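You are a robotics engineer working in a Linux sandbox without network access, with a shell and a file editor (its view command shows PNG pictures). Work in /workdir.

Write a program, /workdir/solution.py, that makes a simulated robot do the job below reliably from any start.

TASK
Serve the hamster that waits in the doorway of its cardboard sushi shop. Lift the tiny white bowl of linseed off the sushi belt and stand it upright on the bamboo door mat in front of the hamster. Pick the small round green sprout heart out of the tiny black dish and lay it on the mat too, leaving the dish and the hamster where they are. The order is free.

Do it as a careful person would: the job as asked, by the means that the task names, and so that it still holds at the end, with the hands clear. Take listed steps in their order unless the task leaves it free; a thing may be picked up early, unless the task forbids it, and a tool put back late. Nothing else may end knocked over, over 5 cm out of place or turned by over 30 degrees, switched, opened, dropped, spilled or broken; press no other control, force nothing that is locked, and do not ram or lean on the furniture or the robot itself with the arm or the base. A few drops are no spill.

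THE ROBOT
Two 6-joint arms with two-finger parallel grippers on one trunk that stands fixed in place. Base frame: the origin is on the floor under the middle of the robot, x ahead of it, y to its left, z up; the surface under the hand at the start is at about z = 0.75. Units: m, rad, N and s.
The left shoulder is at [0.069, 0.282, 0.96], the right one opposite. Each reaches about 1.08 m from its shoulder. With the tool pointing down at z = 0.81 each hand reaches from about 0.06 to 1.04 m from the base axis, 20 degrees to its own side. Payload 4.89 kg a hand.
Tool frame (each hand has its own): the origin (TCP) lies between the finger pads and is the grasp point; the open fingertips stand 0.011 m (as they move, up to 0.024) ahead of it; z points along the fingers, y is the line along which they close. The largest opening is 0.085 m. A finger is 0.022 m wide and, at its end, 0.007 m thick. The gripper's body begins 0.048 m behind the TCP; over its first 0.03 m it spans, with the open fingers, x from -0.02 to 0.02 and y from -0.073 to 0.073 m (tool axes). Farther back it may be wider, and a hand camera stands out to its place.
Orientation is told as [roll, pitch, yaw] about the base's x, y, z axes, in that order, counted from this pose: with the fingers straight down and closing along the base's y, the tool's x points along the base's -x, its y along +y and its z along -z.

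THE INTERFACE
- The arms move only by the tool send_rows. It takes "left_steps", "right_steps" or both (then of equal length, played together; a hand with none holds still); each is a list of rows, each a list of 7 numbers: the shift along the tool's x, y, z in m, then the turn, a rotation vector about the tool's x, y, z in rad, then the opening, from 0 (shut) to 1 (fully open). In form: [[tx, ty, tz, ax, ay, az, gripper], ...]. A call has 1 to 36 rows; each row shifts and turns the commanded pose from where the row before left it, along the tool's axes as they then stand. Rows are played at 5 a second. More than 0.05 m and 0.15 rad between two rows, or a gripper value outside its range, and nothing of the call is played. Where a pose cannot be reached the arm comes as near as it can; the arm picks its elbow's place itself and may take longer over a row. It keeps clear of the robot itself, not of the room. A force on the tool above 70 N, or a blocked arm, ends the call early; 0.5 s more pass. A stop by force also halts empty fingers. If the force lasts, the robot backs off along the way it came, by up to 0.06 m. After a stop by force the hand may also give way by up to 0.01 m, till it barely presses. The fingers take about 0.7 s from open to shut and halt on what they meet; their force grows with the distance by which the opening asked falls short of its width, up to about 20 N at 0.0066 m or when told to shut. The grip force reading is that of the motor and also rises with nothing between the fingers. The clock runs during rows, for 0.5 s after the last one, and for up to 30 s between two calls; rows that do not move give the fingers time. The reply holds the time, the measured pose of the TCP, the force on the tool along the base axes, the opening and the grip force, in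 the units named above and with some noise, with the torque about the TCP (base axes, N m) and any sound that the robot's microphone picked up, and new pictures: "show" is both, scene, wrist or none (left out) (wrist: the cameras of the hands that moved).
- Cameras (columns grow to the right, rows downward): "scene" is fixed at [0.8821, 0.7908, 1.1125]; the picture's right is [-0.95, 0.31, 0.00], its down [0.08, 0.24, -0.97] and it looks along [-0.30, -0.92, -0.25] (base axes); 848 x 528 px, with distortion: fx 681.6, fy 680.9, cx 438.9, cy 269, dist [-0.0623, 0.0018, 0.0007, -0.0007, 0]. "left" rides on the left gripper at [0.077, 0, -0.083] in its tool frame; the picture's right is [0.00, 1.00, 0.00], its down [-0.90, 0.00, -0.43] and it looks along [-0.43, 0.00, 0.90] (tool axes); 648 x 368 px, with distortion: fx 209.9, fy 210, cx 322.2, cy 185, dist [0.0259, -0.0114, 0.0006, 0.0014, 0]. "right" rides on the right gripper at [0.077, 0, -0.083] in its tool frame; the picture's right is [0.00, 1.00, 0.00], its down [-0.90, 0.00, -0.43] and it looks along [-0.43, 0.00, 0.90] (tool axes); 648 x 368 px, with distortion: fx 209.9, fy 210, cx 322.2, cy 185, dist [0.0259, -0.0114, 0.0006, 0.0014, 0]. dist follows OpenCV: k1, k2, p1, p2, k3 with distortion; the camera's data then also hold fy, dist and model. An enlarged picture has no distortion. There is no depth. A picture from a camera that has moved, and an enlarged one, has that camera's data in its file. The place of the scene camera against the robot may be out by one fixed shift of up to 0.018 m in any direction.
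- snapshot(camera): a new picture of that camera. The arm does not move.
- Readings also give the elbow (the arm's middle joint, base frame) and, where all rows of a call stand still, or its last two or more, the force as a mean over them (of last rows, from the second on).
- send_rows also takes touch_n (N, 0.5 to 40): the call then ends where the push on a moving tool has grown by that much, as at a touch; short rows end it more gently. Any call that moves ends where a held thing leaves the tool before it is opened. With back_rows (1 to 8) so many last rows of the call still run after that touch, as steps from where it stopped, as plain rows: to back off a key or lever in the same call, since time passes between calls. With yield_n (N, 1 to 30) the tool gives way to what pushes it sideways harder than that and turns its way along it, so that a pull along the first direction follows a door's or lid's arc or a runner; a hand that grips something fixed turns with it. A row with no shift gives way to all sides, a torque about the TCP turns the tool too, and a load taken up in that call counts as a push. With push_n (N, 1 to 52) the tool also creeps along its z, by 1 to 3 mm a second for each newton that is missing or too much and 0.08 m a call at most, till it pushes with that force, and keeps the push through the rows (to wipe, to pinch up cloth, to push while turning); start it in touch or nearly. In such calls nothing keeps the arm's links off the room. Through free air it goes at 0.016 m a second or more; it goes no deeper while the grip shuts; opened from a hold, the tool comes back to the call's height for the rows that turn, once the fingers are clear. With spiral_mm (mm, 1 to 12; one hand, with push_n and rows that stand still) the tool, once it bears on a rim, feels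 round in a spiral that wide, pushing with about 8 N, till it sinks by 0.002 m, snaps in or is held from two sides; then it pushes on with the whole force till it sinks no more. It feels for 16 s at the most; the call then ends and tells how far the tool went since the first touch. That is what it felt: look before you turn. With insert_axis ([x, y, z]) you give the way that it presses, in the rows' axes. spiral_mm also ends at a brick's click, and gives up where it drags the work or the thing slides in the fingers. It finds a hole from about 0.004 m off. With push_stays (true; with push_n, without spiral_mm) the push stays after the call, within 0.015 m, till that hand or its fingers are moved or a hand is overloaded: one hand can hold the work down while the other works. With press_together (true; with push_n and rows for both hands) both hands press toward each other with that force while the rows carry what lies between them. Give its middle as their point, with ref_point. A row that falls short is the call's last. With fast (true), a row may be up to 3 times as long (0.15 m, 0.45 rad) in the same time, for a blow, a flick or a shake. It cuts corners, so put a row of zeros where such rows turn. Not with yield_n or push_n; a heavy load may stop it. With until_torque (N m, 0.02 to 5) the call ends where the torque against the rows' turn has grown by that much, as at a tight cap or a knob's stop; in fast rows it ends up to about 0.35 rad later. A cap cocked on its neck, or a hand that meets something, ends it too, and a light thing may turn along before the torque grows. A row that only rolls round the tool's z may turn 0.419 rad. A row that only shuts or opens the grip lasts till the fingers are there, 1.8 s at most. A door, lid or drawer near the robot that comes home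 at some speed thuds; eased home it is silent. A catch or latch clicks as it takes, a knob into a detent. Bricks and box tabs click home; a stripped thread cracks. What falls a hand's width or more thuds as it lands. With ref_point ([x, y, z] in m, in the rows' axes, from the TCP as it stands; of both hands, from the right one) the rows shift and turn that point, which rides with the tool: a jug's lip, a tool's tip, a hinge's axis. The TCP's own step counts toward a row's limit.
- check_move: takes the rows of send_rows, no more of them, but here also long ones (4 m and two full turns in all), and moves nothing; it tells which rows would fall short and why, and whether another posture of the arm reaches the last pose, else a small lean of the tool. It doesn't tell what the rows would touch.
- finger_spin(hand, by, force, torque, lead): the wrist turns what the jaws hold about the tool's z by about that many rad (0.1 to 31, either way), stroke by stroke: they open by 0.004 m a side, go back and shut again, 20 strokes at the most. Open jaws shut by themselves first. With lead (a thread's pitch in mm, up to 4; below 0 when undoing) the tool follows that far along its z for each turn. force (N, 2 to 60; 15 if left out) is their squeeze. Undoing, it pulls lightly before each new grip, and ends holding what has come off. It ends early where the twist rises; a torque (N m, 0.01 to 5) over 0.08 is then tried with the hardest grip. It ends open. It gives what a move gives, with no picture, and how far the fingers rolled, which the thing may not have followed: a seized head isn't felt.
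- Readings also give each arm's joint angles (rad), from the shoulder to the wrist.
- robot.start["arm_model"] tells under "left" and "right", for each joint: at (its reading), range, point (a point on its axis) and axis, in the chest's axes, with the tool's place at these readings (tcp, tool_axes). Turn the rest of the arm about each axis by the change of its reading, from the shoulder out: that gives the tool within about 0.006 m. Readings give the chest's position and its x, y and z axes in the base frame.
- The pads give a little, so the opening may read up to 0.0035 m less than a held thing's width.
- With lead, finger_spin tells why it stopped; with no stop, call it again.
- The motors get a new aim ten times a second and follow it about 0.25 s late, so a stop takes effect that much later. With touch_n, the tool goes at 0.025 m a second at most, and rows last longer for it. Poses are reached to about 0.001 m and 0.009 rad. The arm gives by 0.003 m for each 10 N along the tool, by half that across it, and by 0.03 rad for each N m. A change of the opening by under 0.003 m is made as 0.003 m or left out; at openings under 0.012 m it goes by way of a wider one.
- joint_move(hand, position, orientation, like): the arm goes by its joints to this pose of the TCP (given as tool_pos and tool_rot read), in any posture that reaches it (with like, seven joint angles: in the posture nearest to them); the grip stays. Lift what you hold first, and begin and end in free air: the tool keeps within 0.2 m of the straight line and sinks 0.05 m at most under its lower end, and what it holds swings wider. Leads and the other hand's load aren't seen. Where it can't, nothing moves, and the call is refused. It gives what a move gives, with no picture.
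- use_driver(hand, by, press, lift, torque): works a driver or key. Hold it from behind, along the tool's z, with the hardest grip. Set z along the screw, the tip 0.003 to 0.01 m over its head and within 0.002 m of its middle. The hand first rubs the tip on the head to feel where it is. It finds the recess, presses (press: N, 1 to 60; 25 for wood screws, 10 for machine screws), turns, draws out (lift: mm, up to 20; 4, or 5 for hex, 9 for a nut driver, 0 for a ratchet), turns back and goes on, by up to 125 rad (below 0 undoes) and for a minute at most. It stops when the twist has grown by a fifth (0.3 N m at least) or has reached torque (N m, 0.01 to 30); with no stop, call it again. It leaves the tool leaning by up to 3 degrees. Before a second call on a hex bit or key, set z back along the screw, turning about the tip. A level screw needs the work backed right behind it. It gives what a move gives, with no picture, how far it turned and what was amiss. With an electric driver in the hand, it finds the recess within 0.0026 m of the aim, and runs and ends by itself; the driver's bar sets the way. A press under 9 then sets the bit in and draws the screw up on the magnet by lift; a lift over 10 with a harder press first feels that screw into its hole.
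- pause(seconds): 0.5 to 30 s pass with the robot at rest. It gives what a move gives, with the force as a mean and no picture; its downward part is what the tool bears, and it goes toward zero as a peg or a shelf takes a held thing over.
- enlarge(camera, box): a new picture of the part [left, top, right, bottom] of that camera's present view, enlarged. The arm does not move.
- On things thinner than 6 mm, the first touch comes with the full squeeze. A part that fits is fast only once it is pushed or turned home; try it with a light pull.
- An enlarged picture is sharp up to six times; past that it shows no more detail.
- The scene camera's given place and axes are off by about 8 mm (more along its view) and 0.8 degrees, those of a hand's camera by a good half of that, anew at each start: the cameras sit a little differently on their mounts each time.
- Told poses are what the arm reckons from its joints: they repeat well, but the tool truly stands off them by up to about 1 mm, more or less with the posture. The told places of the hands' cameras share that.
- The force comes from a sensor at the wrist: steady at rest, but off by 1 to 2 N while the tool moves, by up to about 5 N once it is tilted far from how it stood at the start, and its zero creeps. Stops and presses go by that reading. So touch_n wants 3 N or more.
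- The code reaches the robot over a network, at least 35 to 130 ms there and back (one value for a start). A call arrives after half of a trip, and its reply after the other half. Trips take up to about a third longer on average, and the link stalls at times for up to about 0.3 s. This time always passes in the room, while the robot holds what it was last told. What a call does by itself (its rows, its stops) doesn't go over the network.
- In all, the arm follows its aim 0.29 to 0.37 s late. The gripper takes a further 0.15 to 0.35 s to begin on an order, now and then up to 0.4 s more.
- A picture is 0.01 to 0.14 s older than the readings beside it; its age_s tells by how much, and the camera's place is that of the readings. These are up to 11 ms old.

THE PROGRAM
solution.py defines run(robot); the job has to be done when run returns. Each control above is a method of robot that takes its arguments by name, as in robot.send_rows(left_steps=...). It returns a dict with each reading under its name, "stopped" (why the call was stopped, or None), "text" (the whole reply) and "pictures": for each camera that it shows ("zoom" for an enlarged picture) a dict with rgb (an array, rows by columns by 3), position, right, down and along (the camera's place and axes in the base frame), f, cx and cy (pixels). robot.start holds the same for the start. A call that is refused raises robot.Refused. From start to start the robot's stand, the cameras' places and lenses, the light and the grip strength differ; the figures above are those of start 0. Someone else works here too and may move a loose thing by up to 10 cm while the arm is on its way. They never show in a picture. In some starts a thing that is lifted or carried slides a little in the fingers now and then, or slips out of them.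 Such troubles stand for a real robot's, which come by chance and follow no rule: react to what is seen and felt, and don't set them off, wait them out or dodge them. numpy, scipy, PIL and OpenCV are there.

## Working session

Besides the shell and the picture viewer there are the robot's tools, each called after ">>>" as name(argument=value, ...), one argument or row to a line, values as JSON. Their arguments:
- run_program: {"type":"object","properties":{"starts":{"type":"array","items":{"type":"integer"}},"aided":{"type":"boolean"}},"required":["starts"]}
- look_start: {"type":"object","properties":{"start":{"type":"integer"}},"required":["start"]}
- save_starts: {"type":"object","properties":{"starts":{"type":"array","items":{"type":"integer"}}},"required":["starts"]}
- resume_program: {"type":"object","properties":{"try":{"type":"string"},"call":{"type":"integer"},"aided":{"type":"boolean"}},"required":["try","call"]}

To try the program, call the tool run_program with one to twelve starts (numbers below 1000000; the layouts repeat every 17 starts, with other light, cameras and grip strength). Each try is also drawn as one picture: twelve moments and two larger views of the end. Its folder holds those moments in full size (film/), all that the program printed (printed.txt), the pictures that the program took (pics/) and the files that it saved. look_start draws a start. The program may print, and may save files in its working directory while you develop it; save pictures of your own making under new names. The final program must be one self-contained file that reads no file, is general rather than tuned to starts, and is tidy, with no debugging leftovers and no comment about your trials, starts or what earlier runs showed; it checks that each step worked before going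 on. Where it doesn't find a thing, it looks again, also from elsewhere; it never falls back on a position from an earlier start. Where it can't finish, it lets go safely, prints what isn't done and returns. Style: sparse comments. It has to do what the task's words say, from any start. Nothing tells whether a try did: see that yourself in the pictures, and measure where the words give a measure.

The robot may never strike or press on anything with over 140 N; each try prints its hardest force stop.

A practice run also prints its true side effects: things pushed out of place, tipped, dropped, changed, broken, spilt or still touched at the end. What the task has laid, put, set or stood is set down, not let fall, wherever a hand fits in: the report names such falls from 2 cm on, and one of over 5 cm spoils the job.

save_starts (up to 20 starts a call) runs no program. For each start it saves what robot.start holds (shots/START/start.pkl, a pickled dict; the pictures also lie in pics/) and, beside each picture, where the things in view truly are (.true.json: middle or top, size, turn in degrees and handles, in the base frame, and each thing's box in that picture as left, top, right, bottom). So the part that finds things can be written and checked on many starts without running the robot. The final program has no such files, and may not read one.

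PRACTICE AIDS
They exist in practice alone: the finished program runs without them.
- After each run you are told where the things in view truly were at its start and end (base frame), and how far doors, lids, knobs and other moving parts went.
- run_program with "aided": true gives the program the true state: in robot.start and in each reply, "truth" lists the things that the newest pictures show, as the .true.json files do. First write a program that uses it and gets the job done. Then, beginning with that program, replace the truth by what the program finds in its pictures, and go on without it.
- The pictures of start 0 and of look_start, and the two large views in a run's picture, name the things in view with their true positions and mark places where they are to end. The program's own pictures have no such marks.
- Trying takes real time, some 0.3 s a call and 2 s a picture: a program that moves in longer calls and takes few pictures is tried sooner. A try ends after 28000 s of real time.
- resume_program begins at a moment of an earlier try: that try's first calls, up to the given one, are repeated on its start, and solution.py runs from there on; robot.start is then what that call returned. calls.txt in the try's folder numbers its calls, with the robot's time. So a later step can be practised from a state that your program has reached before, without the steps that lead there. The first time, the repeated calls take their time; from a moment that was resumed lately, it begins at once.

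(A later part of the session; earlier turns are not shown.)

```bash
cd /workdir && sed -n 1,420p main.py
```

```text
"""Serve the hamster: set the bowl of linseed and the sprout heart on the door mat.

The left hand does the job. It finds the sushi belt, calibrates its own camera on it,
and from then on measures every thing from two pictures taken side by side.
"""
import itertools

import cv2
import numpy as np
from scipy.optimize import least_squares, minimize
from scipy.spatial.transform import Rotation, Slerp

UP = np.array([0.0, 0.0, 1.0])
TABLE = 0.75

# The hand. TIP is how far the ends of the nearly shut fingers stand ahead of the TCP.
FULL_OPENING = 0.085
TIP = 0.0245
PAD = 0.011
CAMERA = np.array([0.077, 0.0, -0.083 - TIP])
CAMERA_AXES = np.array([[0.0, 1.0, 0.0], [-0.903, 0.0, -0.43], [-0.43, 0.0, 0.903]]).T
TOUCH = 4.0
HOVER = 0.032
OVERRUN = 0.0015
LOAD_RADIUS = 0.014
DISH_DEPTH = 0.0012
LEANS = (-0.33, -0.42, -0.5, -0.58)
SEAT_YAWS = (0.3, 0.0, -0.25, -0.5, -0.65, -0.8)

# The shop, measured from the middle of the belt's top; x points to the facade.
BELT_STRAIGHT, BELT_INNER, BELT_MIDDLE, BELT_OUTER, COUNTER_RADIUS = 0.085, 0.034, 0.052, 0.070, 0.085
COUNTER, FLOOR, MAT_TOP = -0.005, -0.050, -0.048
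MAT_HALF = np.array([0.028, 0.052])
CARDBOARD = np.array([1.15, 1.0, 0.68])
FURNITURE = np.array([
    # x, y, half x, half y, rounding, top
    (0.0, 0.0, 2.0, 2.0, 0.0, FLOOR),
    (0.0, 0.0, 0.0, BELT_STRAIGHT, COUNTER_RADIUS, COUNTER),
    (0.0, 0.0, 0.0, BELT_STRAIGHT, BELT_OUTER, 0.0),
    (0.001, -0.002, 0.002, 0.086, 0.005, 0.080),     # sign
    (-0.008, 0.0, 0.0, 0.055, 0.013, 0.034),         # ornaments
    (0.112, -0.053, 0.0, 0.0, 0.018, -0.015),        # stool
    (-0.108, 0.020, 0.012, 0.048, 0.012, -0.020),    # crate, saucer, spare stool
    (-0.139, 0.300, 0.051, 0.078, 0.0, -0.030),      # tray
    (0.0, -0.449, 0.21, 0.2, 0.0, 0.126),            # side walls
    (0.0, 0.590, 0.21, 0.2, 0.0, 0.126),
    (-0.180, -0.225, 0.0, 0.0, 0.03, 0.135),         # lanterns
    (-0.180, 0.380, 0.0, 0.0, 0.03, 0.135),
    (0.411, 0.0, 0.2, 0.6, 0.0, 0.130),              # facade and its two poles
    (0.214, -0.080, 0.0, 0.0, 0.012, 0.130),
    (0.214, 0.168, 0.0, 0.0, 0.012, 0.130),
])
BELT_SPOTS = ((0.02, 0.0), (0.05, -0.1), (0.05, 0.1), (-0.03, -0.08), (-0.03, 0.08))
FLOOR_SPOTS = ((0.17, -0.15), (0.15, -0.05), (0.15, 0.12), (0.03, -0.175), (0.08, 0.25), (-0.12, -0.1), (-0.1, 0.15))


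class Trouble(Exception):
    """A step that cannot be carried out."""


def unit(v):
    return v / np.linalg.norm(v, axis=-1, keepdims=True)


def ramp(value, low, high):
    return np.clip((value - low) / (high - low), 0.0, 1.0)


def blur(image, sigma):
    return cv2.GaussianBlur(image, (0, 0), sigma)


def attitude(roll, pitch, yaw):
    return Rotation.from_euler("xyz", [roll, pitch, yaw]).as_matrix() @ np.diag([-1.0, 1.0, -1.0])


def circle(count):
    angles = np.arange(count) * 2 * np.pi / count
    return np.c_[np.cos(angles), np.sin(angles)]


def offsets(half, step):
    """Plane coordinates of a raster that is centred on zero."""
    counts = np.round(np.broadcast_to(half, 2) / step)
    return np.stack(np.meshgrid(*(np.arange(-n, n + 1) * step for n in counts), indexing="ij"), -1)


class Frame:
    """A level frame: a place and a turn about the vertical."""

    def __init__(self, origin, yaw=0.0):
        self.origin, self.yaw = np.array(origin, float), yaw
        self.axes = Rotation.from_rotvec(yaw * UP).as_matrix()

    def at(self, x, y, z=0.0):
        return self.origin + self.axes @ [x, y, z]

    def local(self, points):
        return (points - self.origin) @ self.axes

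    def raster(self, half, step):
        return self.origin + offsets(half, step) @ self.axes[:, :2].T


# ---------------------------------------------------------------- seeing

class View:
    """An enlarged picture; mount is the camera's small turn and shift from where it is told to be."""

    def __init__(self, picture, mount=(0.0,) * 6, balance=1.0):
        self.picture = picture
        self.rgb = (picture["rgb"] * np.asarray(balance, float)).astype(np.float32)
        self.f, self.middle = picture["f"], np.array([picture["cx"], picture["cy"]])
        told = Rotation.from_matrix(np.array([picture[k] for k in ("right", "down", "along")]).T)
        self.axes = (told * Rotation.from_rotvec(mount[:3])).as_matrix()
        self.position = np.array(picture["position"]) + told.as_matrix() @ mount[3:]

    def sample(self, points):
        """Colours seen at a 2-d array of points; black outside the picture."""
        seen = (points - self.position) @ self.axes
        pixels = self.middle + self.f * seen[..., :2] / np.maximum(seen[..., 2:], 1e-3)
        return cv2.remap(self.rgb, pixels.astype(np.float32), None, cv2.INTER_LINEAR)


def light(rgb):
    return np.log(rgb.mean(-1) + 10)


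def tints(rgb):
    red, green, blue = np.moveaxis(np.log(rgb + 4), -1, 0)
    return np.array([green - red, blue - green])


def paleness(rgb):
    return ramp(tints(rgb)[1], -0.30, -0.20) * ramp(rgb[..., 1], 35, 60)


def sprout_green(rgb):
    """Light thrown back by the cardboard warms all colours alike; 0.3 * blue takes that out."""
    green, blue = tints(rgb)
    return (ramp(green - 0.3 * blue, 0.09, 0.17) * ramp(green, -0.2, -0.12) * ramp(green, 0.55, 0.4)
            * ramp(blue, -0.12, -0.25) * ramp(rgb[..., 1], 15, 35))


def best_match(feature, template, frames, half, step):
    """Correlate a template with the feature map (0 to 1) of each frame; gives the best score and its frame."""
    best = -1.0, None
    edge = np.array(template.shape) // 2
    even = np.full(template.shape, 1 / template.size, np.float32)
    template = ((template - template.mean()) / template.std() * even).astype(np.float32)
    for frame in frames:
        points = frame.raster(half, step)
        image = feature(points).astype(np.float32)
        product, mean, square = (cv2.matchTemplate(a, b, cv2.TM_CCORR)
                                 for a, b in ((image, template), (image, even), (image ** 2, even)))
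        scores = product / np.sqrt(square - mean ** 2 + 0.1 ** 2)
        peak = np.unravel_index(scores.argmax(), scores.shape)
        if scores[peak] > best[0]:
            best = float(scores[peak]), Frame(points[tuple(peak + edge)], frame.yaw)
    return best


def belt_radius(xy):
    return np.hypot(xy[..., 0], np.maximum(np.abs(xy[..., 1]) - BELT_STRAIGHT, 0))


def find_belt(views, frames, half, step):
    """The oval of white slats, or None."""
    def whiteness(points):
        maps = []
        for view in views:
            rgb = view.sample(points)
            lit, blue = rgb[..., 1] > 50, tints(rgb).sum(0)
            usual = np.percentile(blue[lit], 35) if lit.any() else 0.0
            maps.append(ramp(blue - usual, 0.15, 0.4) * lit)
        return np.mean(maps, 0)

    radius = belt_radius(offsets((0.095, 0.18), step))
    template = ramp(radius, BELT_INNER - step, BELT_INNER + step) * ramp(radius, BELT_OUTER + step, BELT_OUTER - step)
    score, frame = best_match(whiteness, template, frames, half, step)
    return frame if score > 0.5 else None


def calibrate(views, belt):
    """The mount at which the rays to matched features meet, and the belt's height; or None."""
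    sift = cv2.SIFT_create(1500, contrastThreshold=0.02)
    features = []
    for view in views:
        keys, descriptors = sift.detectAndCompute(cv2.cvtColor(view.picture["rgb"], cv2.COLOR_RGB2GRAY), None)
        if len(keys) < 20:
            return None
        # SIFT reports its points a quarter of a pixel too far right and down.
        pixels = np.array([key.pt for key in keys]) - 0.25
        features.append((unit(np.c_[(pixels - view.middle) / view.f, np.ones(len(keys))]), descriptors))
    matches = [(i, j, features[i][0][best.queryIdx], features[j][0][best.trainIdx])
               for i, j in itertools.combinations(range(len(views)), 2)
               for best, second in cv2.BFMatcher().knnMatch(features[i][1], features[j][1], k=2)
               if best.distance < 0.75 * second.distance]
    if len(matches) < 150:
        return None
    first, second, rays_first, rays_second = map(np.array, zip(*matches))
    axes, places = np.array([v.axes for v in views]), np.array([v.position for v in views])

    def meet(mount):
        turned, shifted = axes @ Rotation.from_rotvec(mount[:3]).as_matrix(), places + axes @ mount[3:]
        u = np.einsum("nij,nj->ni", turned[first], rays_first)
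        v = np.einsum("nij,nj->ni", turned[second], rays_second)
        normal, base = np.cross(u, v), shifted[second] - shifted[first]
        sine = np.linalg.norm(normal, axis=1) + 1e-9
        along = np.sum(np.cross(base, v) * normal, 1) / sine ** 2
        return np.sum(base * normal, 1) / sine, belt.local(shifted[first] + along[:, None] * u), sine

    mount = np.zeros(6)
    for gate in (0.015, 0.003, 0.001):
        gap, points, sine = meet(mount)
        good = (np.abs(gap) < gate) & (np.abs(points[:, 2]) < 0.13) & (sine > 0.1)
        mount = least_squares(lambda m: np.r_[meet(m)[0][good] * 5 / gate, m[:3] / 0.02, m[3:] / 0.01],
                              mount, loss="soft_l1", x_scale=0.01).x
    gap, points, sine = meet(mount)
    heights = points[(np.abs(gap) < 0.0006) & (sine > 0.2) & (np.abs(belt_radius(points) - BELT_MIDDLE) < 0.02), 2]
    if len(heights) < 60:
        return None
    commonest = heights[(np.abs(heights - heights[:, None]) < 0.001).sum(1).argmax()]
    return mount, belt.origin[2] + np.median(heights[np.abs(heights - commonest) < 0.002])


def colour_balance(views, belt):
    """Channel gains that give the counter's cardboard its plain colour."""
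    points = belt.raster((0.09, 0.18), 0.002)
    rim = np.abs(belt_radius(belt.local(points)) - 0.078) < 0.004
    colours = np.concatenate([view.sample(points)[rim] for view in views])
    colours = colours[(colours.min(1) > 20) & (colours.max(1) < 250)]
    return CARDBOARD / np.median(colours / colours[:, 1:2], 0)


def find_bare_belt(views, belt):
    """Points along the middle of the belt with nothing but slats round them."""
    points = belt.raster((0.08, 0.17), 0.001)
    lights = [light(view.sample(points)) for view in views]
    contrast = np.median([blur(np.abs(image - blur(image, 3)), 3) for image in lights], 0)
    aside = np.abs(belt_radius(belt.local(points)) - BELT_MIDDLE)
    bare = (aside > 0.008) | (contrast > 0.38 * np.median(contrast[aside < 0.008]))
    clearance = 0.001 * cv2.distanceTransform(bare.astype(np.uint8), cv2.DIST_L2, 5)
    return points[(clearance > 0.03) & (aside < 0.0003)]


def find_mat(views, around):
    """The rectangle of fine slats on the floor, or None."""
    step = 0.0005

    def slats(points):
        maps = []
        for view in views:
            lines = cv2.GaussianBlur(light(view.sample(points)), (0, 0), sigmaX=3, sigmaY=0.6)
            ripple = lines - cv2.GaussianBlur(lines, (1, 0), sigmaX=0, sigmaY=2)
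            maps.append(blur(ramp(np.abs(ripple), 0, 0.025), 2.5))
        return np.mean(maps, 0)

    template = blur((np.abs(offsets(MAT_HALF + 0.014, step)) < MAT_HALF).all(-1).astype(np.float32), 2.5)
    frames = [Frame(around.origin, around.yaw + turn) for turn in np.linspace(-0.45, 0.45, 7)]
    score, mat = best_match(slats, template, frames, (0.11, 0.15), step)
    frames = [Frame(mat.origin, mat.yaw + turn) for turn in np.linspace(-0.1, 0.1, 9)]
    score, mat = best_match(slats, template, frames, MAT_HALF + 0.025, step)
    return mat if score > 0.55 else None


def find_hamster(views, mat, bowl):
    """The middle of the grey head at the far side of the mat, or None."""
    points = Frame(mat.at(0.03, 0.0, 0.028), mat.yaw).raster((0.07, 0.09), 0.001)
    fur = np.mean([paleness(view.sample(points)) for view in views], 0)
    if bowl is not None:
        fur[np.linalg.norm((points - bowl)[..., :2], axis=-1) < 0.022] = 0
    fur = blur(np.minimum(3 * blur(fur, 2), 1), 12)
    return points[np.unravel_index(fur.argmax(), fur.shape)] if fur.max() > 0.4 else None


class Thing:
    """Something to serve. Its centre is None until it has been seen."""

    STEP = 0.0005

    def __init__(self):
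        self.centre, self.in_dish, self.served = None, False, False
        self.tries, self.misses, self.failed_turns = 0, 0, []
        self.offset = self.taken_at = None

    def candidates(self, views, middle, half):
        """Likely centres at the height of middle."""
        points = Frame(middle + self.mark * UP).raster(half, self.STEP)
        response = np.min([cv2.dilate(self.response(view.sample(points)), np.ones((5, 5))) for view in views], 0)
        response = blur(response, 2)
        for _ in range(3):
            peak = np.unravel_index(response.argmax(), response.shape)
            if response[peak] < self.likely:
                return
            yield points[peak] - self.mark * UP
            response[np.linalg.norm(points - points[peak], axis=-1) < 0.01] = 0

    def fit(self, views, guess, freedom=3):
        """Move guess till the shape sits in all views (freedom 2 keeps its height); gives centre and quality."""
        def moved(shift):
            return guess + np.eye(3)[:, :freedom] @ shift

        def mismatch(shift):
            return -sum(self.likeness(view, moved(shift)) for view in views)

        sight = unit(guess - np.mean([view.position for view in views], 0))
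        starts = [(np.array([x, y, 0.0]) + z * sight)[:freedom] * 0.001 for x in range(-3, 4) for y in range(-3, 4)
                  for z in ((-6, -3, 0, 3, 6) if freedom == 3 else (0,))]
        simplex = min(starts, key=mismatch) + 0.0007 * np.vstack([np.zeros(freedom), np.eye(freedom)])
        shift = minimize(mismatch, simplex[0], method="Nelder-Mead",
                         options=dict(initial_simplex=simplex, xatol=3e-5, fatol=1e-3)).x
        return moved(shift), min(self.likeness(view, moved(shift)) for view in views)

    def stays(self, view):
        """Whether this picture shows it where it was measured; if so, the two measures are averaged."""
        centre, quality = self.fit([view], self.centre, freedom=2)
        if quality < 0.9 * self.sure or np.linalg.norm(centre - self.centre) > 0.005:
            return False
        self.centre = (self.centre + centre) / 2
        return True


class Bowl(Thing):
    """Known by its rim: a bright ring round a pale, shaded hollow."""

    name = "the bowl of linseed"
    radius, hollow, rest, mark = 0.0127, 0.0108, 0.007, 0.007
    likely, sure = 0.3, 0.55
    opening, squeeze, held, depth = 0.038, 0.018, (0.021, 0.029), 0.001
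    upright, seat = True, (-0.013, 0.014)

    def response(self, rgb):
        xy = offsets(0.013, self.STEP)
        radius = np.linalg.norm(xy, axis=-1) + 1e-9
        ring = np.exp(-((radius - self.hollow) / 0.0005) ** 2)
        slope = np.stack(np.gradient(blur(light(rgb), 0.8)), -1)
        slope /= np.linalg.norm(slope, axis=-1, keepdims=True) + 0.02
        rising = sum(cv2.filter2D(slope[..., k], -1, xy[..., k] / radius * ring / ring.sum()) for k in (0, 1))
        return rising * ramp(blur(paleness(rgb), 12), 0.3, 0.6)

    def likeness(self, view, centre):
        radii = np.add.outer([self.hollow, self.radius], [-0.0006, 0.0006]).reshape(4, 1, 1)
        values = light(view.sample(centre + self.mark * UP + radii * np.c_[circle(64), np.zeros(64)]))
        inner, outer = values[1] - values[0], np.abs(values[2] - values[3])
        return float(np.mean(0.75 * inner / (np.abs(inner) + 0.08) + 0.25 * outer / (outer + 0.08)))


class Sprout(Thing):
    """Known as a pale green ball; the leaves under it spoil a plain centroid, so its round edge is fitted."""

    name = "the sprout heart"
    radius, rest, mark = 0.0062, 0.006, 0.0
    likely, sure = 0.45, 0.62
    opening, squeeze, held, depth = 0.023, 0.006, (0.0085, 0.017), 0.0045
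    upright, seat = False, (-0.017, -0.030)

    def response(self, rgb):
        radius = np.linalg.norm(offsets(0.0125, self.STEP), axis=-1)
        ball, round_about = radius < self.radius, np.abs(radius - 0.0115) < 0.001
        return cv2.filter2D(sprout_green(rgb), -1, ball / ball.sum() - round_about / round_about.sum())

    def likeness(self, view, centre):
        sight = unit(centre - view.position)
        across = unit(np.cross(sight, view.axes[:, 1]))
        radii = (self.radius + np.array([-0.003, -0.0015, -0.0005, 0.0005])).reshape(4, 1, 1)
        rgb = view.sample(centre + radii * (circle(64) @ [across, np.cross(sight, across)]))
        green, values = sprout_green(rgb), light(rgb)
        edge = np.abs(values[2] - values[3]) + 0.5 * np.maximum(green[2] - green[3], 0)
        return float(np.mean(green[:2].max(0) * edge / (edge + 0.12)))


def dish_round(views, centre):
    """Whether a black dish shows round this point."""
    ring = centre - 0.0025 * UP + np.array([0.0095, 0.011])[:, None, None] * np.c_[circle(48), np.zeros(48)]
    return np.mean([view.sample(ring).max(-1) < 0.3 * np.median(view.rgb[..., 0]) for view in views]) > 0.25


# ---------------------------------------------------------------- keeping clear

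def hand_outline(opening):
    """Points on the hand and its camera, in tool axes from the fingertips."""
    def slab(back, xs, ys):
        spans = (np.linspace(a, b, int(np.ceil(abs(b - a) / 0.012)) + 1) for a, b in (xs, ys))
        return list(itertools.product(*spans, [-back]))

    face, knuckle = opening / 2, 0.067 + 0.075 * opening
    points = slab(0.11, (0.062, 0.1), (-0.014, 0.014)) + slab(0.11, (-0.057, -0.035), (-0.019, 0.019))
    points += slab(0.063, (-0.018, 0.018), (-face - 0.016, face + 0.016))
    for back, half_x, inner, outer in ((0.0, PAD, face, face + 0.007), (0.006, PAD, face, face + 0.0145),
                                       (0.02, PAD, face, face + 0.0145), (0.033, PAD, face, face + 0.0145),
                                       (0.045, 0.013, face, face + 0.033),
                                       (0.067, 0.007, face + 0.025, (face + 0.033 + knuckle) / 2),
                                       (0.09, 0.007, 0.05, knuckle), (0.105, 0.007, knuckle, knuckle)):
        for side in (-1, 1):
            points += slab(back, (-half_x, half_x), (side * inner, side * outer))
    for back, radius in ((0.12, 0.042), (0.16, 0.042), (0.2, 0.05)):
        points += [(x, y, -back) for x, y in radius * circle(16)]
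    return np.array(points)


class Shop:
    """What stands in the way, as flat-topped blocks round the belt."""

    def __init__(self, frame, loose=()):
        self.frame, self.loose = frame, dict(loose)

    def without(self, name):
        return Shop(self.frame, (item for item in self.loose.items() if item[0] != name))

    def put(self, name, centre, top, radius, half=(0.0, 0.0)):
        self.loose[name] = (*self.frame.local(centre)[:2], *half, radius, top - self.frame.origin[2])

    def height(self, points, margin=0.0, blocks=None):
        """The highest top within margin of each point."""
        local = self.frame.local(points)
        tops = np.full(local.shape[:-1], FLOOR)
        for x, y, half_x, half_y, rounding, top in [*FURNITURE, *self.loose.values()] if blocks is None else blocks:
            gap = np.hypot(np.maximum(np.abs(local[..., 0] - x) - half_x, 0),
                           np.maximum(np.abs(local[..., 1] - y) - half_y, 0))
```

```bash
cd /workdir && sed -n 420,962p main.py
```

```text
                           np.maximum(np.abs(local[..., 1] - y) - half_y, 0))
            tops = np.where(gap <= rounding + margin, np.maximum(tops, top), tops)
        return tops + self.frame.origin[2]

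    def lowest(self, tips, turns, opening, margin):
        """How low the fingertips can go at these places before some part of the hand meets something."""
        reach = hand_outline(opening) @ np.swapaxes(turns, -1, -2)
        return np.max(self.height(np.asarray(tips)[..., None, :] + reach, margin) - reach[..., 2], -1)

    def sees(self, tip, turn, point):
        """Whether nothing stands between the hand's camera and the point."""
        line = np.linspace(point, tip + turn @ CAMERA, 60)
        line = line[np.linalg.norm(line - point, axis=1) > 0.02]
        return bool(np.all(line[:, 2] > self.height(line, 0.002)))

    def room(self, tips, turns, opening):
        """Roughly the free room beside the hand at these poses; 0 where it does not fit."""
        return np.max([margin * (self.lowest(tips, turns, opening, margin) < tips[..., 2] + 0.001)
                       for margin in (0.012, 0.008, 0.005, 0.003, 0.001)], 0)


# ---------------------------------------------------------------- moving

def turn_between(start, end, shares):
    swing = Rotation.from_matrix(start.T @ end).as_rotvec()
    return start @ Rotation.from_rotvec(np.outer(shares, swing)).as_matrix()


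class Hand:
    """One hand, steered by the point between its fingertips."""

    def __init__(self, robot, side):
        self.robot, self.side = robot, side
        self.note(robot.start)
        self.opening = min(self.width, FULL_OPENING)

    @property
    def span(self):
        return max(self.opening, self.width)

    @property
    def pitch(self):
        return np.arcsin(self.turn[2, 0])

    def note(self, reply):
        self.turn = attitude(*reply[self.side + "_tool_rot"])
        self.tip = np.array(reply[self.side + "_tool_pos"]) + TIP * self.turn[:, 2]
        self.width, self.stopped = reply[self.side + "_grip_width"], bool(reply.get("stopped"))

    def rows(self, tips, turns):
        turns = np.array([self.turn, *turns])
        places = np.array([self.tip, *tips]) - TIP * turns[:, :, 2]
        shifts = np.einsum("nji,nj->ni", turns[:-1], np.diff(places, axis=0))
        swings = Rotation.from_matrix(np.swapaxes(turns[:-1], 1, 2) @ turns[1:]).as_rotvec()
        return np.c_[shifts, swings, np.full(len(shifts), self.opening / FULL_OPENING)].tolist()

    def reaches(self, tips, turns):
        picks = np.unique(np.linspace(0, len(tips) - 1, 12).round().astype(int))
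        rows = self.rows(np.array(tips)[picks], np.array(turns)[picks])
        return "every row is in reach" in self.robot.check_move(**{self.side + "_steps": rows})["text"]

    def follow(self, tips, turns, **options):
        """Run through the poses; tells whether the hand got to the last one."""
        rows = self.rows(tips, turns)
        for first in range(0, len(rows), 36):
            self.note(self.robot.send_rows(**{self.side + "_steps": rows[first:first + 36]}, show="none", **options))
            if self.stopped:
                return False
        return np.linalg.norm(self.tip - tips[-1]) < 0.006

    def move(self, tip, turn=None, step=0.035, **options):
        turn = self.turn if turn is None else turn
        angle = Rotation.from_matrix(self.turn.T @ turn).magnitude()
        count = int(np.ceil(max(np.linalg.norm(tip - self.tip) / step, angle / 0.12, 1)))
        shares = np.arange(1, count + 1) / count
        tips = self.tip + np.outer(shares, tip - self.tip)
        return self.follow(tips, turn_between(self.turn, turn, shares), **options)

    def grip(self, opening):
        self.opening = opening
        self.move(self.tip)

    def settle(self):
        self.note(self.robot.pause(seconds=0.5))

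    def picture(self, target, zoom):
        """An enlarged picture with target as near its middle as can be."""
        self.settle()
        whole = self.robot.start["pictures"][self.side]
        size = np.array(whole["rgb"].shape[1::-1])
        seen = (self.turn.T @ (target - self.tip) - CAMERA) @ CAMERA_AXES
        pixel = np.array([whole["cx"], whole["cy"]]) + whole["f"] * seen[:2] / seen[2]
        corner = np.clip(pixel - size / zoom / 2, 0, size - size / zoom)
        box = np.r_[corner, corner + size / zoom].astype(int).tolist()
        return self.robot.enlarge(camera=self.side, box=box)["pictures"]["zoom"]


def route(shop, hand, tip, turn, via, margin, end_rooms, carrying):
    """Poses by way of via, high enough to clear everything, and what they cost. A load is kept low."""
    corners = np.array([hand.tip, *via, tip])
    along = np.r_[0, np.cumsum(np.linalg.norm(np.diff(corners[:, :2], axis=0), axis=1) + 1e-6)]
    angle = Rotation.from_matrix(hand.turn.T @ turn).magnitude()
    shares = np.linspace(0, 1, int(max(along[-1] / 0.008, angle / 0.08)) + 2)
    gone = shares * along[-1]
    tips = np.array([np.interp(gone, along, corners[:, k]) for k in range(3)]).T
    turns = turn_between(hand.turn, turn, shares)
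    margins = np.minimum(margin, np.minimum(end_rooms[0] + 0.1 * gone, end_rooms[1] + 0.1 * gone[::-1]))
    needed = shop.lowest(tips, turns, hand.span, margins[:, None]) + 0.018
    if carrying:
        needed = np.maximum(needed, shop.height(tips, LOAD_RADIUS + margins) + 0.022)
    else:
        needed = np.maximum(needed, np.interp(shares, (0, 1), (hand.tip[2], tip[2])))
    tips[:, 2] = np.max(needed - 0.7 * np.maximum(np.abs(gone - gone[:, None]) - 0.012, 0), 1)
    tips, turns = np.array([hand.tip, *tips, tip]), np.array([hand.turn, *turns, turn])
    lengths = np.linalg.norm(np.diff(tips, axis=0), axis=1)
    above = tips[1:, 2] - shop.height(tips[1:])
    return np.sum(lengths * (1 + 25 * carrying * above)), tips, turns


def paced(tips, turns, steps):
    """The same path in rows; steps gives the longest shift of a row on each of its pieces."""
    angles = Rotation.from_matrix(np.swapaxes(turns[:-1], 1, 2) @ turns[1:]).magnitude()
    effort = np.maximum(np.linalg.norm(np.diff(tips, axis=0), axis=1) / steps, angles / 0.11)
    effort = np.r_[0, np.cumsum(effort + 1e-6)]
    marks = np.linspace(0, effort[-1], int(effort[-1]) + 2)[1:]
    return (np.array([np.interp(marks, effort, tips[:, k]) for k in range(3)]).T,
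            Slerp(effort, Rotation.from_matrix(turns))(marks).as_matrix())


def plan(shop, hand, tip, turn, carrying=False):
    """The poses of the cheapest clear route that is in reach, or None. Narrow margins cost extra."""
    end_rooms = shop.room(np.array([hand.tip, tip]), np.array([hand.turn, turn]), hand.span)
    ring, middle = np.c_[circle(8), np.zeros(8)] @ shop.frame.axes.T, (hand.tip + tip) / 2
    vias = [[]] + [[via] for via in (*(middle + 0.07 * ring), *(middle + 0.16 * ring), *(hand.tip + 0.16 * ring))]
    routes = []
    for margin, dearer in ((0.012, 1.0), (0.005, 1.3), (0.001, 2.0)):
        for via in vias:
            cost, tips, turns = route(shop, hand, tip, turn, via, margin, end_rooms, carrying)
            routes.append((dearer * cost, tips, turns))
            if cost < 1.3 * np.linalg.norm(tip - hand.tip) + 0.03:
                break
    for _, tips, turns in sorted(routes, key=lambda r: r[0])[:10]:
        if hand.reaches(tips, turns):
            steps = np.where(tips[1:, 2] < shop.frame.origin[2] + 0.13, 0.018, 0.035)
            if carrying:
                steps = np.clip(0.1 * np.linalg.norm(tips[1:] - tip, axis=1), 0.004, 0.011)
            return paced(tips, turns, steps)
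    return None


def travel(shop, hand, tip, turn, carrying=False):
    """Tells whether the hand got there."""
    poses = plan(shop, hand, tip, turn, carrying)
    return poses is not None and hand.follow(*poses)


# ---------------------------------------------------------------- the job

class Job:
    def __init__(self, robot):
        self.robot, self.hand = robot, Hand(robot, "left")
        self.bowl, self.sprout = self.things = Bowl(), Sprout()
        self.mount, self.balance = np.zeros(6), 1.0
        self.shop = self.bare_belt = self.mat = self.hamster = self.holding = None

    def serve(self):
        self.park_right_hand()
        self.find_shop()
        self.check_mat()
        while True:
            thing = next((t for t in self.things if not t.served and t.tries < 6), None)
            if thing is None:
                return
            thing.tries += 1
            if not self.search(thing):
                thing.tries += 2
            elif not thing.served and self.pick(thing):
                self.place(thing)
                self.check_mat()

    def park_right_hand(self):
        right = Hand(self.robot, "right")
        if not right.move(np.array([0.45, -0.3, TABLE + 0.31])):
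            raise Trouble("the right hand could not be moved out of the way")

    # ---- looking

    def view(self, target, zoom):
        return View(self.hand.picture(target, zoom), self.mount, self.balance)

    def find_shop(self):
        """Find the belt from high up, then calibrate the camera on it."""
        for x, y in ((0.70, 0.20), (0.76, 0.0), (0.76, 0.42), (0.56, 0.1), (0.56, 0.4)):
            self.hand.move(np.array([x, y, TABLE + 0.3]), attitude(0, 0, 0))
            middle = np.array([x + 0.03, y, TABLE + 0.055])
            frames = [Frame(middle + rise * UP, yaw)
                      for rise in (-0.015, 0, 0.015) for yaw in np.linspace(-0.6, 0.6, 13)]
            belt = find_belt([self.view(middle, 1.4)], frames, (0.27, 0.38), 0.003)
            if belt is not None and self.survey_belt(belt) and self.feel_belt():
                return
        raise Trouble("the sushi belt was not found")

    def survey_belt(self, belt):
        pictures = []
        for x, y, roll, pitch, yaw in ((0.0, 0.0, 0, 0.15, 0), (0.0, 0.0, 0, -0.25, 0.6), (0.0, 0.05, 0.3, 0.15, 0.9),
                                       (0.0, 0.05, -0.3, 0.15, 0), (0.0, 0.0, 0, -0.25, -0.6),
                                       (0.03, -0.03, 0, 0.15, -0.9), (0.05, -0.08, 0, 0.05, -0.3)):
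            for lean in (0.0, 0.15, 0.3):
                target, turn = belt.at(x, y), attitude(roll, pitch - lean, belt.yaw + yaw)
                tip = target - 0.155 * turn[:, 2]
                if self.hand.reaches([tip], [turn]) and self.hand.move(tip, turn):
                    pictures.append(self.hand.picture(target, 2))
                    break
        found = calibrate([View(p) for p in pictures], belt) if len(pictures) >= 5 else None
        if found is None:
            return False
        mount, height = found
        views = [View(p, mount) for p in pictures]
        frames = [Frame([*belt.origin[:2], height], belt.yaw + turn) for turn in np.linspace(-0.12, 0.12, 25)]
        belt = find_belt(views, frames, (0.13, 0.215), 0.001)
        if belt is None:
            return False
        self.mount, self.balance = mount, colour_balance(views, belt)
        self.shop, self.bare_belt = Shop(belt), find_bare_belt(views, belt)
        return True

    def feel_belt(self):
        """Touch a bare part of the belt: the fingers tell its height better than the camera does."""
        hand, belt = self.hand, self.shop.frame
        hand.opening = 0.012
        level = attitude(0, 0, belt.yaw)
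        poses = [(np.linalg.norm(spot - hand.tip), spot, level) for spot in self.bare_belt]
        spot, _ = next(self.fitting(poses, self.sprout), (None, None))
        if spot is None or not travel(self.shop, hand, spot + 0.02 * UP, level):
            return False
        hand.move(spot + 0.007 * UP, step=0.005, touch_n=TOUCH)
        felt = False
        for _ in range(4):
            before = hand.tip[2]
            hand.move(spot - 0.008 * UP, step=0.0012, touch_n=TOUCH)
            felt = hand.stopped and before - hand.tip[2] < 0.0005
            if felt:
                break
        error = belt.origin[2] - hand.tip[2]
        hand.move(spot + HOVER * UP, step=0.01)
        if not felt or abs(error) > 0.006:
            return False
        belt.origin[2] -= error
        self.bare_belt[:, 2] -= error
        self.mount[3:] += error * CAMERA_AXES[2]
        return True

    def stereo(self, target, zoom, backs=(0.15,), turns=None):
        """Two views of target from side by side, with the fingertips one of backs short of it; or None."""
        if turns is None:
            turns = [attitude(0, pitch, self.shop.frame.yaw) for pitch in (0.05, -0.1, -0.25, -0.4, -0.55)]
        options = [(turn, [target - back * turn[:, 2] + shift * turn[:, 1] for shift in shifts])
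                   for turn in turns for back in backs for shifts in ((-0.04, 0.04), (0.0, 0.08), (-0.08, 0.0))]
        options.sort(key=lambda option: not all(self.shop.sees(tip, option[0], target) for tip in option[1]))
        for turn, tips in options:
            tips.sort(key=lambda tip: np.linalg.norm(tip - self.hand.tip))
            if any(self.shop.lowest(tip, turn, self.hand.span, 0.012) > tip[2] - 0.018 for tip in tips):
                continue
            if not self.hand.reaches(tips, [turn, turn]):
                continue
            views = []
            while len(views) < 2 and travel(self.shop, self.hand, tips[len(views)], turn):
                views.append(self.view(target, zoom))
            if len(views) == 2:
                return views
            if self.hand.stopped:
                return None
        return None

    def sight(self, thing, views, middle, half):
        """Look for the thing resting within half of middle, and note where it is."""
        belt, found = self.shop.frame, []
        for level in (-0.002, FLOOR + 0.001):
            for guess in thing.candidates(views, np.r_[middle[:2], belt.origin[2] + level + thing.rest], half):
                centre, quality = thing.fit(views, guess, freedom=len(views) + 1)
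                in_dish = thing is self.sprout and dish_round(views, centre)
                resting = self.ground(centre) + thing.rest + 0.002 * in_dish
                if quality > thing.sure and abs(centre[2] - resting) < 0.007:
                    found.append((quality + in_dish, np.r_[centre[:2], resting], in_dish))
        if not found:
            return False
        _, thing.centre, thing.in_dish = max(found, key=lambda f: f[0])
        self.shop.put(thing.name, thing.centre, thing.centre[2] + thing.rest, thing.radius)
        if thing.in_dish:
            self.shop.put("dish", thing.centre, thing.centre[2] - 0.0035, 0.014)
        thing.served = self.on_mat(thing.centre)
        return True

    def has_moved(self, thing, zoom):
        """Whether one picture from here shows that the thing has left its place; if so, look for it nearby."""
        if not self.shop.sees(self.hand.tip, self.hand.turn, thing.centre):
            return False
        view = self.view(thing.centre, zoom)
        if thing.stays(view):
            return False
        self.sight(thing, [view], thing.centre, 0.08)
        return True

    def ground(self, point):
        """The height of the floor, mat, counter or belt at this point."""
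        if self.mat is not None and (np.abs(self.mat.local(point)[:2]) < MAT_HALF).all():
            return self.mat.origin[2]
        radius = belt_radius(self.shop.frame.local(point))
        if radius < BELT_INNER - 0.004:
            return self.shop.frame.origin[2] + COUNTER
        return float(self.shop.height(point, 0.002, FURNITURE))

    def on_mat(self, point):
        """Whether the point lies over the part of the mat that is in front of the hamster."""
        x, y, z = self.mat.local(point)
        return bool(-0.022 < x < -0.004 and abs(y) < 0.041 and z < 0.012)

    def search(self, thing):
        """Look where it was last seen, then all over the shop."""
        belt = self.shop.frame
        spots = [belt.at(x, y) for x, y in BELT_SPOTS] + [belt.at(x, y, FLOOR) for x, y in FLOOR_SPOTS]
        if thing.centre is not None:
            spots = [thing.centre] + sorted(spots, key=lambda spot: np.linalg.norm(spot - thing.centre))
        self.shop.loose.pop(thing.name, None)
        for spot in spots:
            views = self.stereo(spot, 2, (0.15, 0.19))
            if views and self.sight(thing, views, spot, (0.14, 0.21)):
                return True
        return False

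    def check_mat(self):
        """Find the mat and the hamster, and see what is on the mat."""
        belt = self.shop.frame
        spots = [belt.at(x, y, MAT_TOP) for x, y in FLOOR_SPOTS]
        for spot in ([] if self.mat is None else [self.mat.origin]) + spots:
            views = self.stereo(spot, 3, (0.17, 0.2))
            mat = views and find_mat(views, Frame(spot, belt.yaw))
            if mat:
                break
        else:
            raise Trouble("the door mat was not found")
        known = self.mat
        if known is None or np.linalg.norm(mat.origin - known.origin) > 0.005 or abs(mat.yaw - known.yaw) > 0.1:
            self.mat = mat
        for thing in self.things:
            if thing.served:
                thing.served = False
                self.sight(thing, views, mat.origin, (0.08, 0.12))
        hamster = find_hamster(views, self.mat, self.bowl.centre)
        if hamster is not None:
            self.hamster = hamster
            body = hamster + 0.026 * belt.axes[:, 0]
            self.shop.put("hamster", body, belt.origin[2] + FLOOR + 0.046, 0.024, (0.02, 0.0))

    # ---- handling

    def fitting(self, poses, thing):
        """Of (cost, tip, turn), those that have room round the thing and are in reach, best first, as (tip, turn)."""
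        if not poses:
            return
        costs, tips, turns = map(np.array, zip(*poses))
        room = self.shop.without(thing.name).room(tips, turns, thing.opening)
        order = np.argsort(costs + 60 * np.maximum(0.008 - room, 0))
        for k in order[room[order] > 0][:40]:
            if self.hand.reaches([tips[k] + HOVER * UP, tips[k]], turns[[k, k]]):
                yield tips[k], turns[k]

    def seat_pose(self, thing, pitches, offset):
        """A pose that has the thing, held at offset from the fingertips, on the mat near the hamster's nose."""
        nose = 0.0 if self.hamster is None else self.mat.local(self.hamster)[1]
        wish = np.clip(nose, -0.011, 0.011) + thing.seat[1]
        shop, poses = self.shop.without(thing.name), []
        for y, pitch, yaw in itertools.product(wish + 0.004 * np.arange(-17, 18), pitches, SEAT_YAWS):
            seat = self.mat.at(thing.seat[0], y, thing.rest)
            if abs(y) < 0.036 and shop.height(seat, thing.radius + 0.002) < seat[2]:
                turn = attitude(0, pitch, shop.frame.yaw + yaw)
                tip = seat - turn @ offset
                tip[2] = max(tip[2], self.mat.origin[2] + PAD * abs(turn[2, 0]) + OVERRUN)
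                poses.append((abs(pitch) + 0.3 * abs(yaw + 0.25) + 20 * abs(y - wish), tip, turn))
        return next(self.fitting(poses, thing), None)

    def grasp_tip(self, thing, turn):
        """Where the fingertips take the thing: above the dish's rim, or with their lower corners off the ground.

        It is held toward those corners, so that it meets the mat before the leaning fingers do.
        """
        if thing.in_dish:
            return thing.centre + (DISH_DEPTH + 0.0004 * min(thing.misses, 2)) * turn[:, 2]
        tip, lean = thing.centre + thing.depth * turn[:, 2], -turn[2, 0]
        short = max(self.ground(thing.centre) + 0.001 - (tip[2] - PAD * lean), 0.0)
        slide = min(short / lean, 0.005) if lean > 0.2 else 0.004
        return tip - slide * turn[:, 0] + max(short - slide * lean, 0.0) * UP

    def grasp_turn(self, thing):
        """How to hold the hand, or None. The bowl must be taken at a lean with which it can also be set down."""
        for pitches in [[lean] for lean in LEANS] if thing.upright else [(-0.05, -0.15, -0.25, *LEANS)]:
            if thing.upright and not self.seat_pose(thing, pitches, np.zeros(3)):
                continue
            poses = []
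            for pitch, yaw in itertools.product(pitches, np.linspace(-1.75, 1.75, 29)):
                turn = attitude(0, pitch, self.shop.frame.yaw + yaw)
                failures = sum(np.abs(turn - failed).max() < 0.3 for failed in thing.failed_turns)
                poses.append((2 * abs(pitch) + 0.25 * abs(yaw + 0.1) + failures, self.grasp_tip(thing, turn), turn))
            for tip, turn in self.fitting(poses, thing):
                if plan(self.shop, self.hand, tip + HOVER * UP, turn):
                    return turn
        return None

    def holds(self, thing):
        return thing.held[0] < self.hand.width < thing.held[1]

    def pick(self, thing):
        hand = self.hand
        hand.opening = thing.opening
        turn = self.grasp_turn(thing)
        if turn is None:
            return False
        views = self.stereo(thing.centre, 3.5, (0.07, 0.1, 0.13, 0.17), [turn])
        if views:
            self.sight(thing, views, thing.centre, 0.06)
            turn = self.grasp_turn(thing)
        if turn is None or not self.reach_round(thing, turn) or not self.lift(thing):
            return False
        return not thing.in_dish or self.regrip(thing)

    def reach_round(self, thing, turn):
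        """Hover over the thing, see that it is still there, and go down till the fingers are on both sides."""
        hand = self.hand
        over = self.grasp_tip(thing, turn) + HOVER * UP
        if travel(self.shop, hand, over, turn) and not self.has_moved(thing, 5):
            tip = self.grasp_tip(thing, turn)
            if hand.move(tip + 0.007 * UP, turn, step=0.005, touch_n=TOUCH) and self.feel_down(tip):
                return True
            hand.move(over, step=0.006)
        thing.failed_turns.append(turn)
        return False

    def feel_down(self, tip):
        hand = self.hand
        for _ in range(3):
            hand.settle()
            if abs(hand.tip[2] - tip[2]) < 0.0006 or not hand.move(tip, step=0.002, touch_n=TOUCH):
                break
        return hand.tip[2] < tip[2] + 0.003

    def lift(self, thing):
        hand = self.hand
        hand.grip(thing.squeeze)
        hand.settle()
        thing.offset, thing.taken_at = hand.turn.T @ (thing.centre - hand.tip), (hand.tip, hand.turn)
        if self.holds(thing):
            self.holding = thing
            self.shop.loose.pop(thing.name, None)
            hand.move(hand.tip + 0.01 * UP, step=0.004)
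            if self.holds(thing):
                return True
        thing.misses += 1
        self.release(thing)
        return False

    def regrip(self, thing):
        """The dish's rim leaves the fingers only the sprout's top: stand it on the belt and take a deeper hold."""
        hand, poses = self.hand, []
        for spot, yaw in itertools.product(self.bare_belt + thing.rest * UP, SEAT_YAWS):
            distance = np.linalg.norm(spot - hand.tip)
            if distance < 0.07:
                turn = attitude(0, hand.pitch, self.shop.frame.yaw + yaw)
                poses.append((20 * distance + 0.3 * abs(yaw), spot - turn @ thing.offset, turn))
        for tip, turn in self.fitting(poses, thing):
            way = np.linspace(hand.tip, tip, 8), turn_between(hand.turn, turn, np.linspace(0, 1, 8))
            if self.shop.room(*way, thing.opening).min() >= 0.003:
                break
        else:
            return True
        if not (hand.move(tip + 0.008 * UP, turn, step=0.005) and self.lower(thing, tip)):
            self.let_go()
            return False
        thing.centre, thing.in_dish, self.holding = tip + turn @ thing.offset, False, None
        hand.grip(thing.opening)
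        self.feel_down(self.grasp_tip(thing, turn))
        return self.lift(thing)

    def place(self, thing):
        hand = self.hand
        other = self.sprout if thing is self.bowl else self.bowl
        pitches = [hand.pitch] if thing.upright else LEANS
        for attempt in range(4):
            pose = self.holds(thing) and self.seat_pose(thing, pitches, thing.offset)
            if not pose:
                break
            tip, turn = pose
            if not travel(self.shop, hand, tip + 0.022 * UP, turn, carrying=True) or not self.holds(thing):
                continue
            if attempt < 2 and other.served and self.has_moved(other, 3):
                continue
            if self.lower(thing, tip):
                thing.centre, thing.served = hand.tip + turn @ thing.offset, True
                self.release(thing)
                return True
        self.let_go()
        return False

    def lower(self, thing, tip):
        """Go down to tip and a little farther, till the thing touches; tells whether it got there."""
        hand = self.hand
        if self.holds(thing) and hand.move(tip + 0.006 * UP, step=0.004, touch_n=TOUCH):
            hand.move(tip - OVERRUN * UP, step=0.0012, touch_n=TOUCH)
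        return self.holds(thing) and hand.tip[2] < tip[2] + 0.009

    def release(self, thing):
        """Open the fingers and draw them up, clear of the thing."""
        self.holding = None
        self.hand.grip(thing.opening)
        self.hand.move(self.hand.tip + 0.025 * UP, step=0.006)
        self.shop.put(thing.name, thing.centre, thing.centre[2] + thing.rest, thing.radius)

    def let_go(self):
        """Set down whatever is still held where it was taken, or failing that, under the hand."""
        thing, hand = self.holding, self.hand
        if thing is None:
            return
        if self.holds(thing):
            travel(self.shop, hand, thing.taken_at[0] + 0.022 * UP, thing.taken_at[1], carrying=True)
        below = hand.tip + hand.turn @ thing.offset
        thing.centre = np.r_[below[:2], self.ground(below) + thing.rest]
        self.lower(thing, thing.centre - hand.turn @ thing.offset)
        self.release(thing)

    def withdraw(self):
        self.let_go()
        if self.shop is not None and self.hand.tip[2] < self.shop.frame.origin[2] + 0.08:
            travel(self.shop, self.hand, self.shop.frame.at(0.0, 0.0, 0.2), attitude(0, -0.1, self.shop.frame.yaw))


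def run(robot):
    job = Job(robot)
    for step in (job.serve, job.withdraw):
        try:
            step()
        except (Trouble, robot.Refused) as trouble:
            print(f"Stopped: {trouble}")
    for thing in job.things:
        print(f"Done: {thing.name} is on the mat." if thing.served else f"Not done: {thing.name} is not on the mat.")
```

```bash
cd /workdir && cat runs/030_start49/log.txt | cut -c1-220 | head -80; cat runs/030_start49/printed.txt; cat scen.py
```

```text
   4.9 best_match 0.66 [799. 197. 805.] 0.000 cpu0.2
  12.0    short
  30.6 calibrate 7 (array([-4.7, -4.8, -9.1,  2. , -0.7, -3.6]), np.float64(806.3)) cpu1.1
  30.6 best_match 0.70 [800.  201.  806.3] 0.000 cpu1.1
  37.6    rows 3 touch [852.2 140.7 838.1] F [0.6, -0.3, 0.2] w 0.0125 0.1  
  40.3    rows 13 touch [852.4 140.8 830.1] F [0.3, 0.0, 1.1] w 0.0125 0.1 stopped in row 10 (left hand): the force on the tool changed by as much as was asked; the commanded pose now l 
  41.9    rows 7 touch [852.3 140.6 830.1] F [0.3, 0.1, 1.0] w 0.0125 0.2 stopped in row 4 (left hand): the force on the tool changed by as much as was asked; the commanded pose now li 
  43.5 feel_belt True [800.  201.  805.6] cpu0.1
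  43.5    short
  43.5    short
  43.5    short
  43.5    short
  43.5    short
  43.5    short
  43.5    short
  43.5    short
  43.5    short
  52.1 best_match 0.83 [983.5  32.5 757.6] -0.000 cpu0.3
  52.1 best_match 0.83 [983.5  32.5 757.6] -0.000 cpu0.1
  52.1 find_hamster [1014.5   44.5  785.6] cpu0.0
  59.5 fit    mini bowl 3 q0.78 [788.8 336.6 813.2] err [-0.2 -1.4  0.2] cpu0.0
  59.5 sight the bowl of linseed True [788.8 336.6 812.6] err [-0.2 -1.4 -0.4] served False dish False cpu0.5
  59.5 seat_pose (array([970.5,  57.5, 764.6]), [0.0, -0.33, -0.25]) cpu0.0
  59.5 grasp_turn (array([789.2, 336.5, 811.7]), [-0.0, -0.33, -0.12]) cpu0.1
  67.7 fit    mini bowl 3 q0.78 [788.7 336.8 812.9] err [-0.3 -1.2 -0.1] cpu0.0
  67.7 sight the bowl of linseed True [788.7 336.8 812.6] err [-0.3 -1.2 -0.4] served False dish False cpu0.1
  67.7 seat_pose (array([970.5,  57.5, 764.6]), [0.0, -0.33, -0.25]) cpu0.0
  67.7 grasp_turn (array([789. , 336.8, 811.7]), [-0.0, -0.33, -0.12]) cpu0.1
  71.4 fit    mini bowl 2 q0.80 [788.9 336.9 812.6] err [-0.1 -1.1 -0.4] cpu0.0
  73.4    rows 5 touch [781.5 338.8 841.6] F [-0.7, 0.1, 0.9] w 0.0384 0.1  
  76.1    rows 4 touch [781.1 337.9 835. ] F [-0.7, 0.3, 0.6] w 0.0384 0.0  
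  82.2    rows 3  [781.1 337.8 845.2] F [-0.7, 0.2, 0.2] w 0.0252 30.2  
  82.2 pick the bowl of linseed True offset [-0.1 -0.1 -0.8] cpu0.3
  82.2 seat_pose (array([970.7,  57.5, 763.8]), [0.0, -0.33, -0.25]) cpu0.0
  90.9    rows 36  [954.6 173.9 816.9] F [-0.5, 0.7, 0.4] w 0.0252 29.8  
  96.5    rows 24  [964.8  59.3 809.3] F [-0.3, 0.4, -0.5] w 0.0252 30.2  
  96.5 travel True (array([970.7,  57.5, 785.8]), [0.0, -0.33, -0.25]) cpu0.3
  98.3    rows 5 touch [963.2  59.7 792.6] F [-0.5, 0.4, 0.8] w 0.0252 29.8  
 100.4    rows 6 touch [962.9  59.1 786.6] F [-0.5, 0.3, 3.3] w 0.0252 29.8  
 103.6 place the bowl of linseed True [970.4  57.1 764.2] err [ 0.4  0.1 -0.8] cpu0.3
 103.6    short
 103.6    short
 103.6    short
 103.6    short
 103.6    short
 103.6    short
 103.6    short
 112.7 best_match 0.78 [984.5  32.5 757.6] -0.000 cpu0.3
 112.7 best_match 0.78 [984.5  32.5 757.6] -0.000 cpu0.1
 112.7 fit    mini bowl 3 q0.79 [969.3  56.1 766.3] err [-0.7 -0.9  1.3] cpu0.0
 112.7 sight the bowl of linseed True [969.3  56.1 764.6] err [-0.7 -0.9 -0.4] served True dish False cpu0.2
 112.7 find_hamster [1015.5   44.5  785.6] cpu0.0
 119.6 fit    sprout heart 3 q0.82 [857.1  58.2 809.8] err [-0.9 -0.8  0.8] cpu0.1
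 119.6 fit    sprout heart 3 q0.52 [872.5  36.6 768. ] err [ 14.5 -22.4 -41. ] cpu0.1
 119.6 sight the sprout heart True [857.1  58.2 808.6] err [-0.9 -0.8 -0.4] served False dish True cpu0.4
 119.6 grasp_turn (array([857.1,  58.2, 807.4]), [0.0, -0.05, -0.13]) cpu0.1
 127.7 fit    sprout heart 3 q0.87 [857.4  58.2 810. ] err [-0.6 -0.8  1. ] cpu0.1
 127.7 sight the sprout heart True [857.4  58.2 808.6] err [-0.6 -0.8 -0.4] served False dish True cpu0.1
 127.7 grasp_turn (array([857.5,  58.2, 807.4]), [0.0, -0.05, -0.13]) cpu0.1
 131.0 fit    sprout heart 2 q0.81 [857.3  58.8 808.6] err [-0.7 -0.2 -0.4] cpu0.0
 133.2    rows 6 touch [855.9  58.7 839. ] F [0.0, 0.0, 0.6] w 0.0228 0.1  
 136.0    rows 4 touch [856.3  58.4 831.2] F [0.3, 0.1, 0.4] w 0.0228 0.0  
 141.9    rows 3  [856.7  58.5 841.3] F [0.3, 0.0, -0.5] w 0.0108 18.2  
 144.4    rows 7  [824.6  71.  842.2] F [0.3, -0.4, -0.5] w 0.0108 18.4  
 145.4    rows 1 touch [824.6  71.  840.2] F [0.4, -0.1, 0.1] w 0.0108 18.1  
 147.6    rows 7 touch [825.2  71.  834.1] F [0.8, -0.3, 1.8] w 0.0108 17.6  
 151.7    rows 2 touch [828.9  70.8 832.1] F [0.1, 0.2, -0.1] w 0.0228 0.3  
 153.9    rows 1 touch [828.7  69.9 831.4] F [0.3, 0.2, 0.1] w 0.0228 0.1  
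 159.0    rows 3  [828.5  70.  842. ] F [0.2, 0.2, -0.5] w 0.0108 18.8  
 159.0 regrip True [826.   71.  811.6] err [ -1.    1.  -11.4] (array([830.1,  69.8, 807.2]), [-0.0, -0.05, -0.25]) cpu0.1
 159.0 pick the sprout heart True offset [ 4.   0.1 -4.6] cpu0.4
 159.0 seat_pose (array([970.6,   6.2, 762.7]), [-0.0, -0.33, -0.65]) cpu0.1
 166.1    rows 28  [964.8  11.3 807.7] F [-0.4, 0.6, 0.2] w 0.0108 18.9  
 166.1 travel True (array([970.6,   6.2, 784.7]), [-0.0, -0.33, -0.65]) cpu0.2
 167.2 fit    mini bowl 2 q0.78 [970.3  55.8 764.6] err [ 0.3 -1.2 -0.4] cpu0.0
 169.0    rows 4 touch [963.9  11.6 791.4] F [0.0, 0.7, 0.9] w 0.0108 18.1  
 171.1    rows 6 touch [964.8  11.1 784.6] F [-0.2, 0.8, 0.2] w 0.0108 18.1  
 172.5    TRUTH sprout heart [970.   6. 764.] moved [ 2. -3. -2.] tilt 0
 174.3 place the sprout heart True [966.9   9.4 764.5] err [-3.1  3.4  0.5] cpu0.4
 174.3    short
Done: the bowl of linseed is on the mat.
Done: the sprout heart is on the mat.


# ---------------------------------------------------------------- dev scenarios (staged by the robot itself)
_POSES = [[0.5026, 0.3155], [0.5264, 0.3964], [0.3533, 0.6661], [0.6994, 0.3198], [0.5908, 0.4488], [0.4888, 0.3422], [0.591, 0.3701], [0.5897, 0.4512], [0.3572, 0.6659], [0.5106, 0.3258], [0.6054, 0.4682], [0.5546, 0.4027], [0.6492, 0.4401], [0.5658, 0.3594], [0.5402, 0.3487], [0.6083, 0.4516], [0.5144, 0.3243]]
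_S = {}
_serve = Job.serve
def _sv(j):
    k = int(np.argmin(np.linalg.norm(np.array(_POSES) - j.robot.start['left_tool_pos'][:2], axis=1)))
    _S.update(SCEN.get(k, {})); _log('SCEN', k, _S); _serve(j)
Job.serve = _sv
_follow = Hand.follow
def _fl(h, tips, turns, **o):
    j = _J[0]; th = j.holding
    if th is not None and _S.get('slip', (0,))[0] == type(th).__name__ and not o and len(tips) > 6:
        n = max(1, int(len(tips) * _S.pop('slip')[1]))
        _follow(h, tips[:n], turns[:n]); w = h.opening
        _log('STAGED SLIP at', h.tip * 1e3); h.opening = h.width + 0.004; _follow(h, [h.tip], [h.turn]); h.opening = w; _follow(h, [h.tip], [h.turn]); h.settle(); h.stopped = True
        return False
    return _follow(h, tips, turns, **o)
Hand.follow = _fl
_place = Job.place
def _pl(j, th):
    if _S.get('put', (0,))[0] == type(th).__name__:
        _, x, y = _S.pop('put'); c = j.shop.frame.at(x, y); c[2] = j.ground(c) + th.rest
        pit = [np.arcsin(j.hand.turn[2, 0])] if th.upright else (-0.05, -0.33, -0.42, -0.5, -0.58)
        poses = []
        for p in pit:
            for yaw in np.linspace(-1.75, 1.75, 29):
                R = attitude(0, p, yaw); tip = c - R @ th.offset; tip[2] = max(tip[2], c[2] - th.rest + PAD * abs(R[2, 0]))
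                poses.append((abs(p) + .2 * abs(yaw), tip, R))
        pose = next(j.fitting(poses, th), None); _log('STAGED PUT', _pose(pose))
        if pose and travel(j.shop, j.hand, pose[0] + 0.022 * UP, pose[1], carrying=True):
            old = th.centre; j.lower(th, pose[0]); th.centre = c; j.release(th)
            if x > .13: th.centre, th.served = j.mat.at(*th.seat, th.rest), True
            else: th.centre = old
            return True
    return _place(j, th)
Job.place = _pl
```

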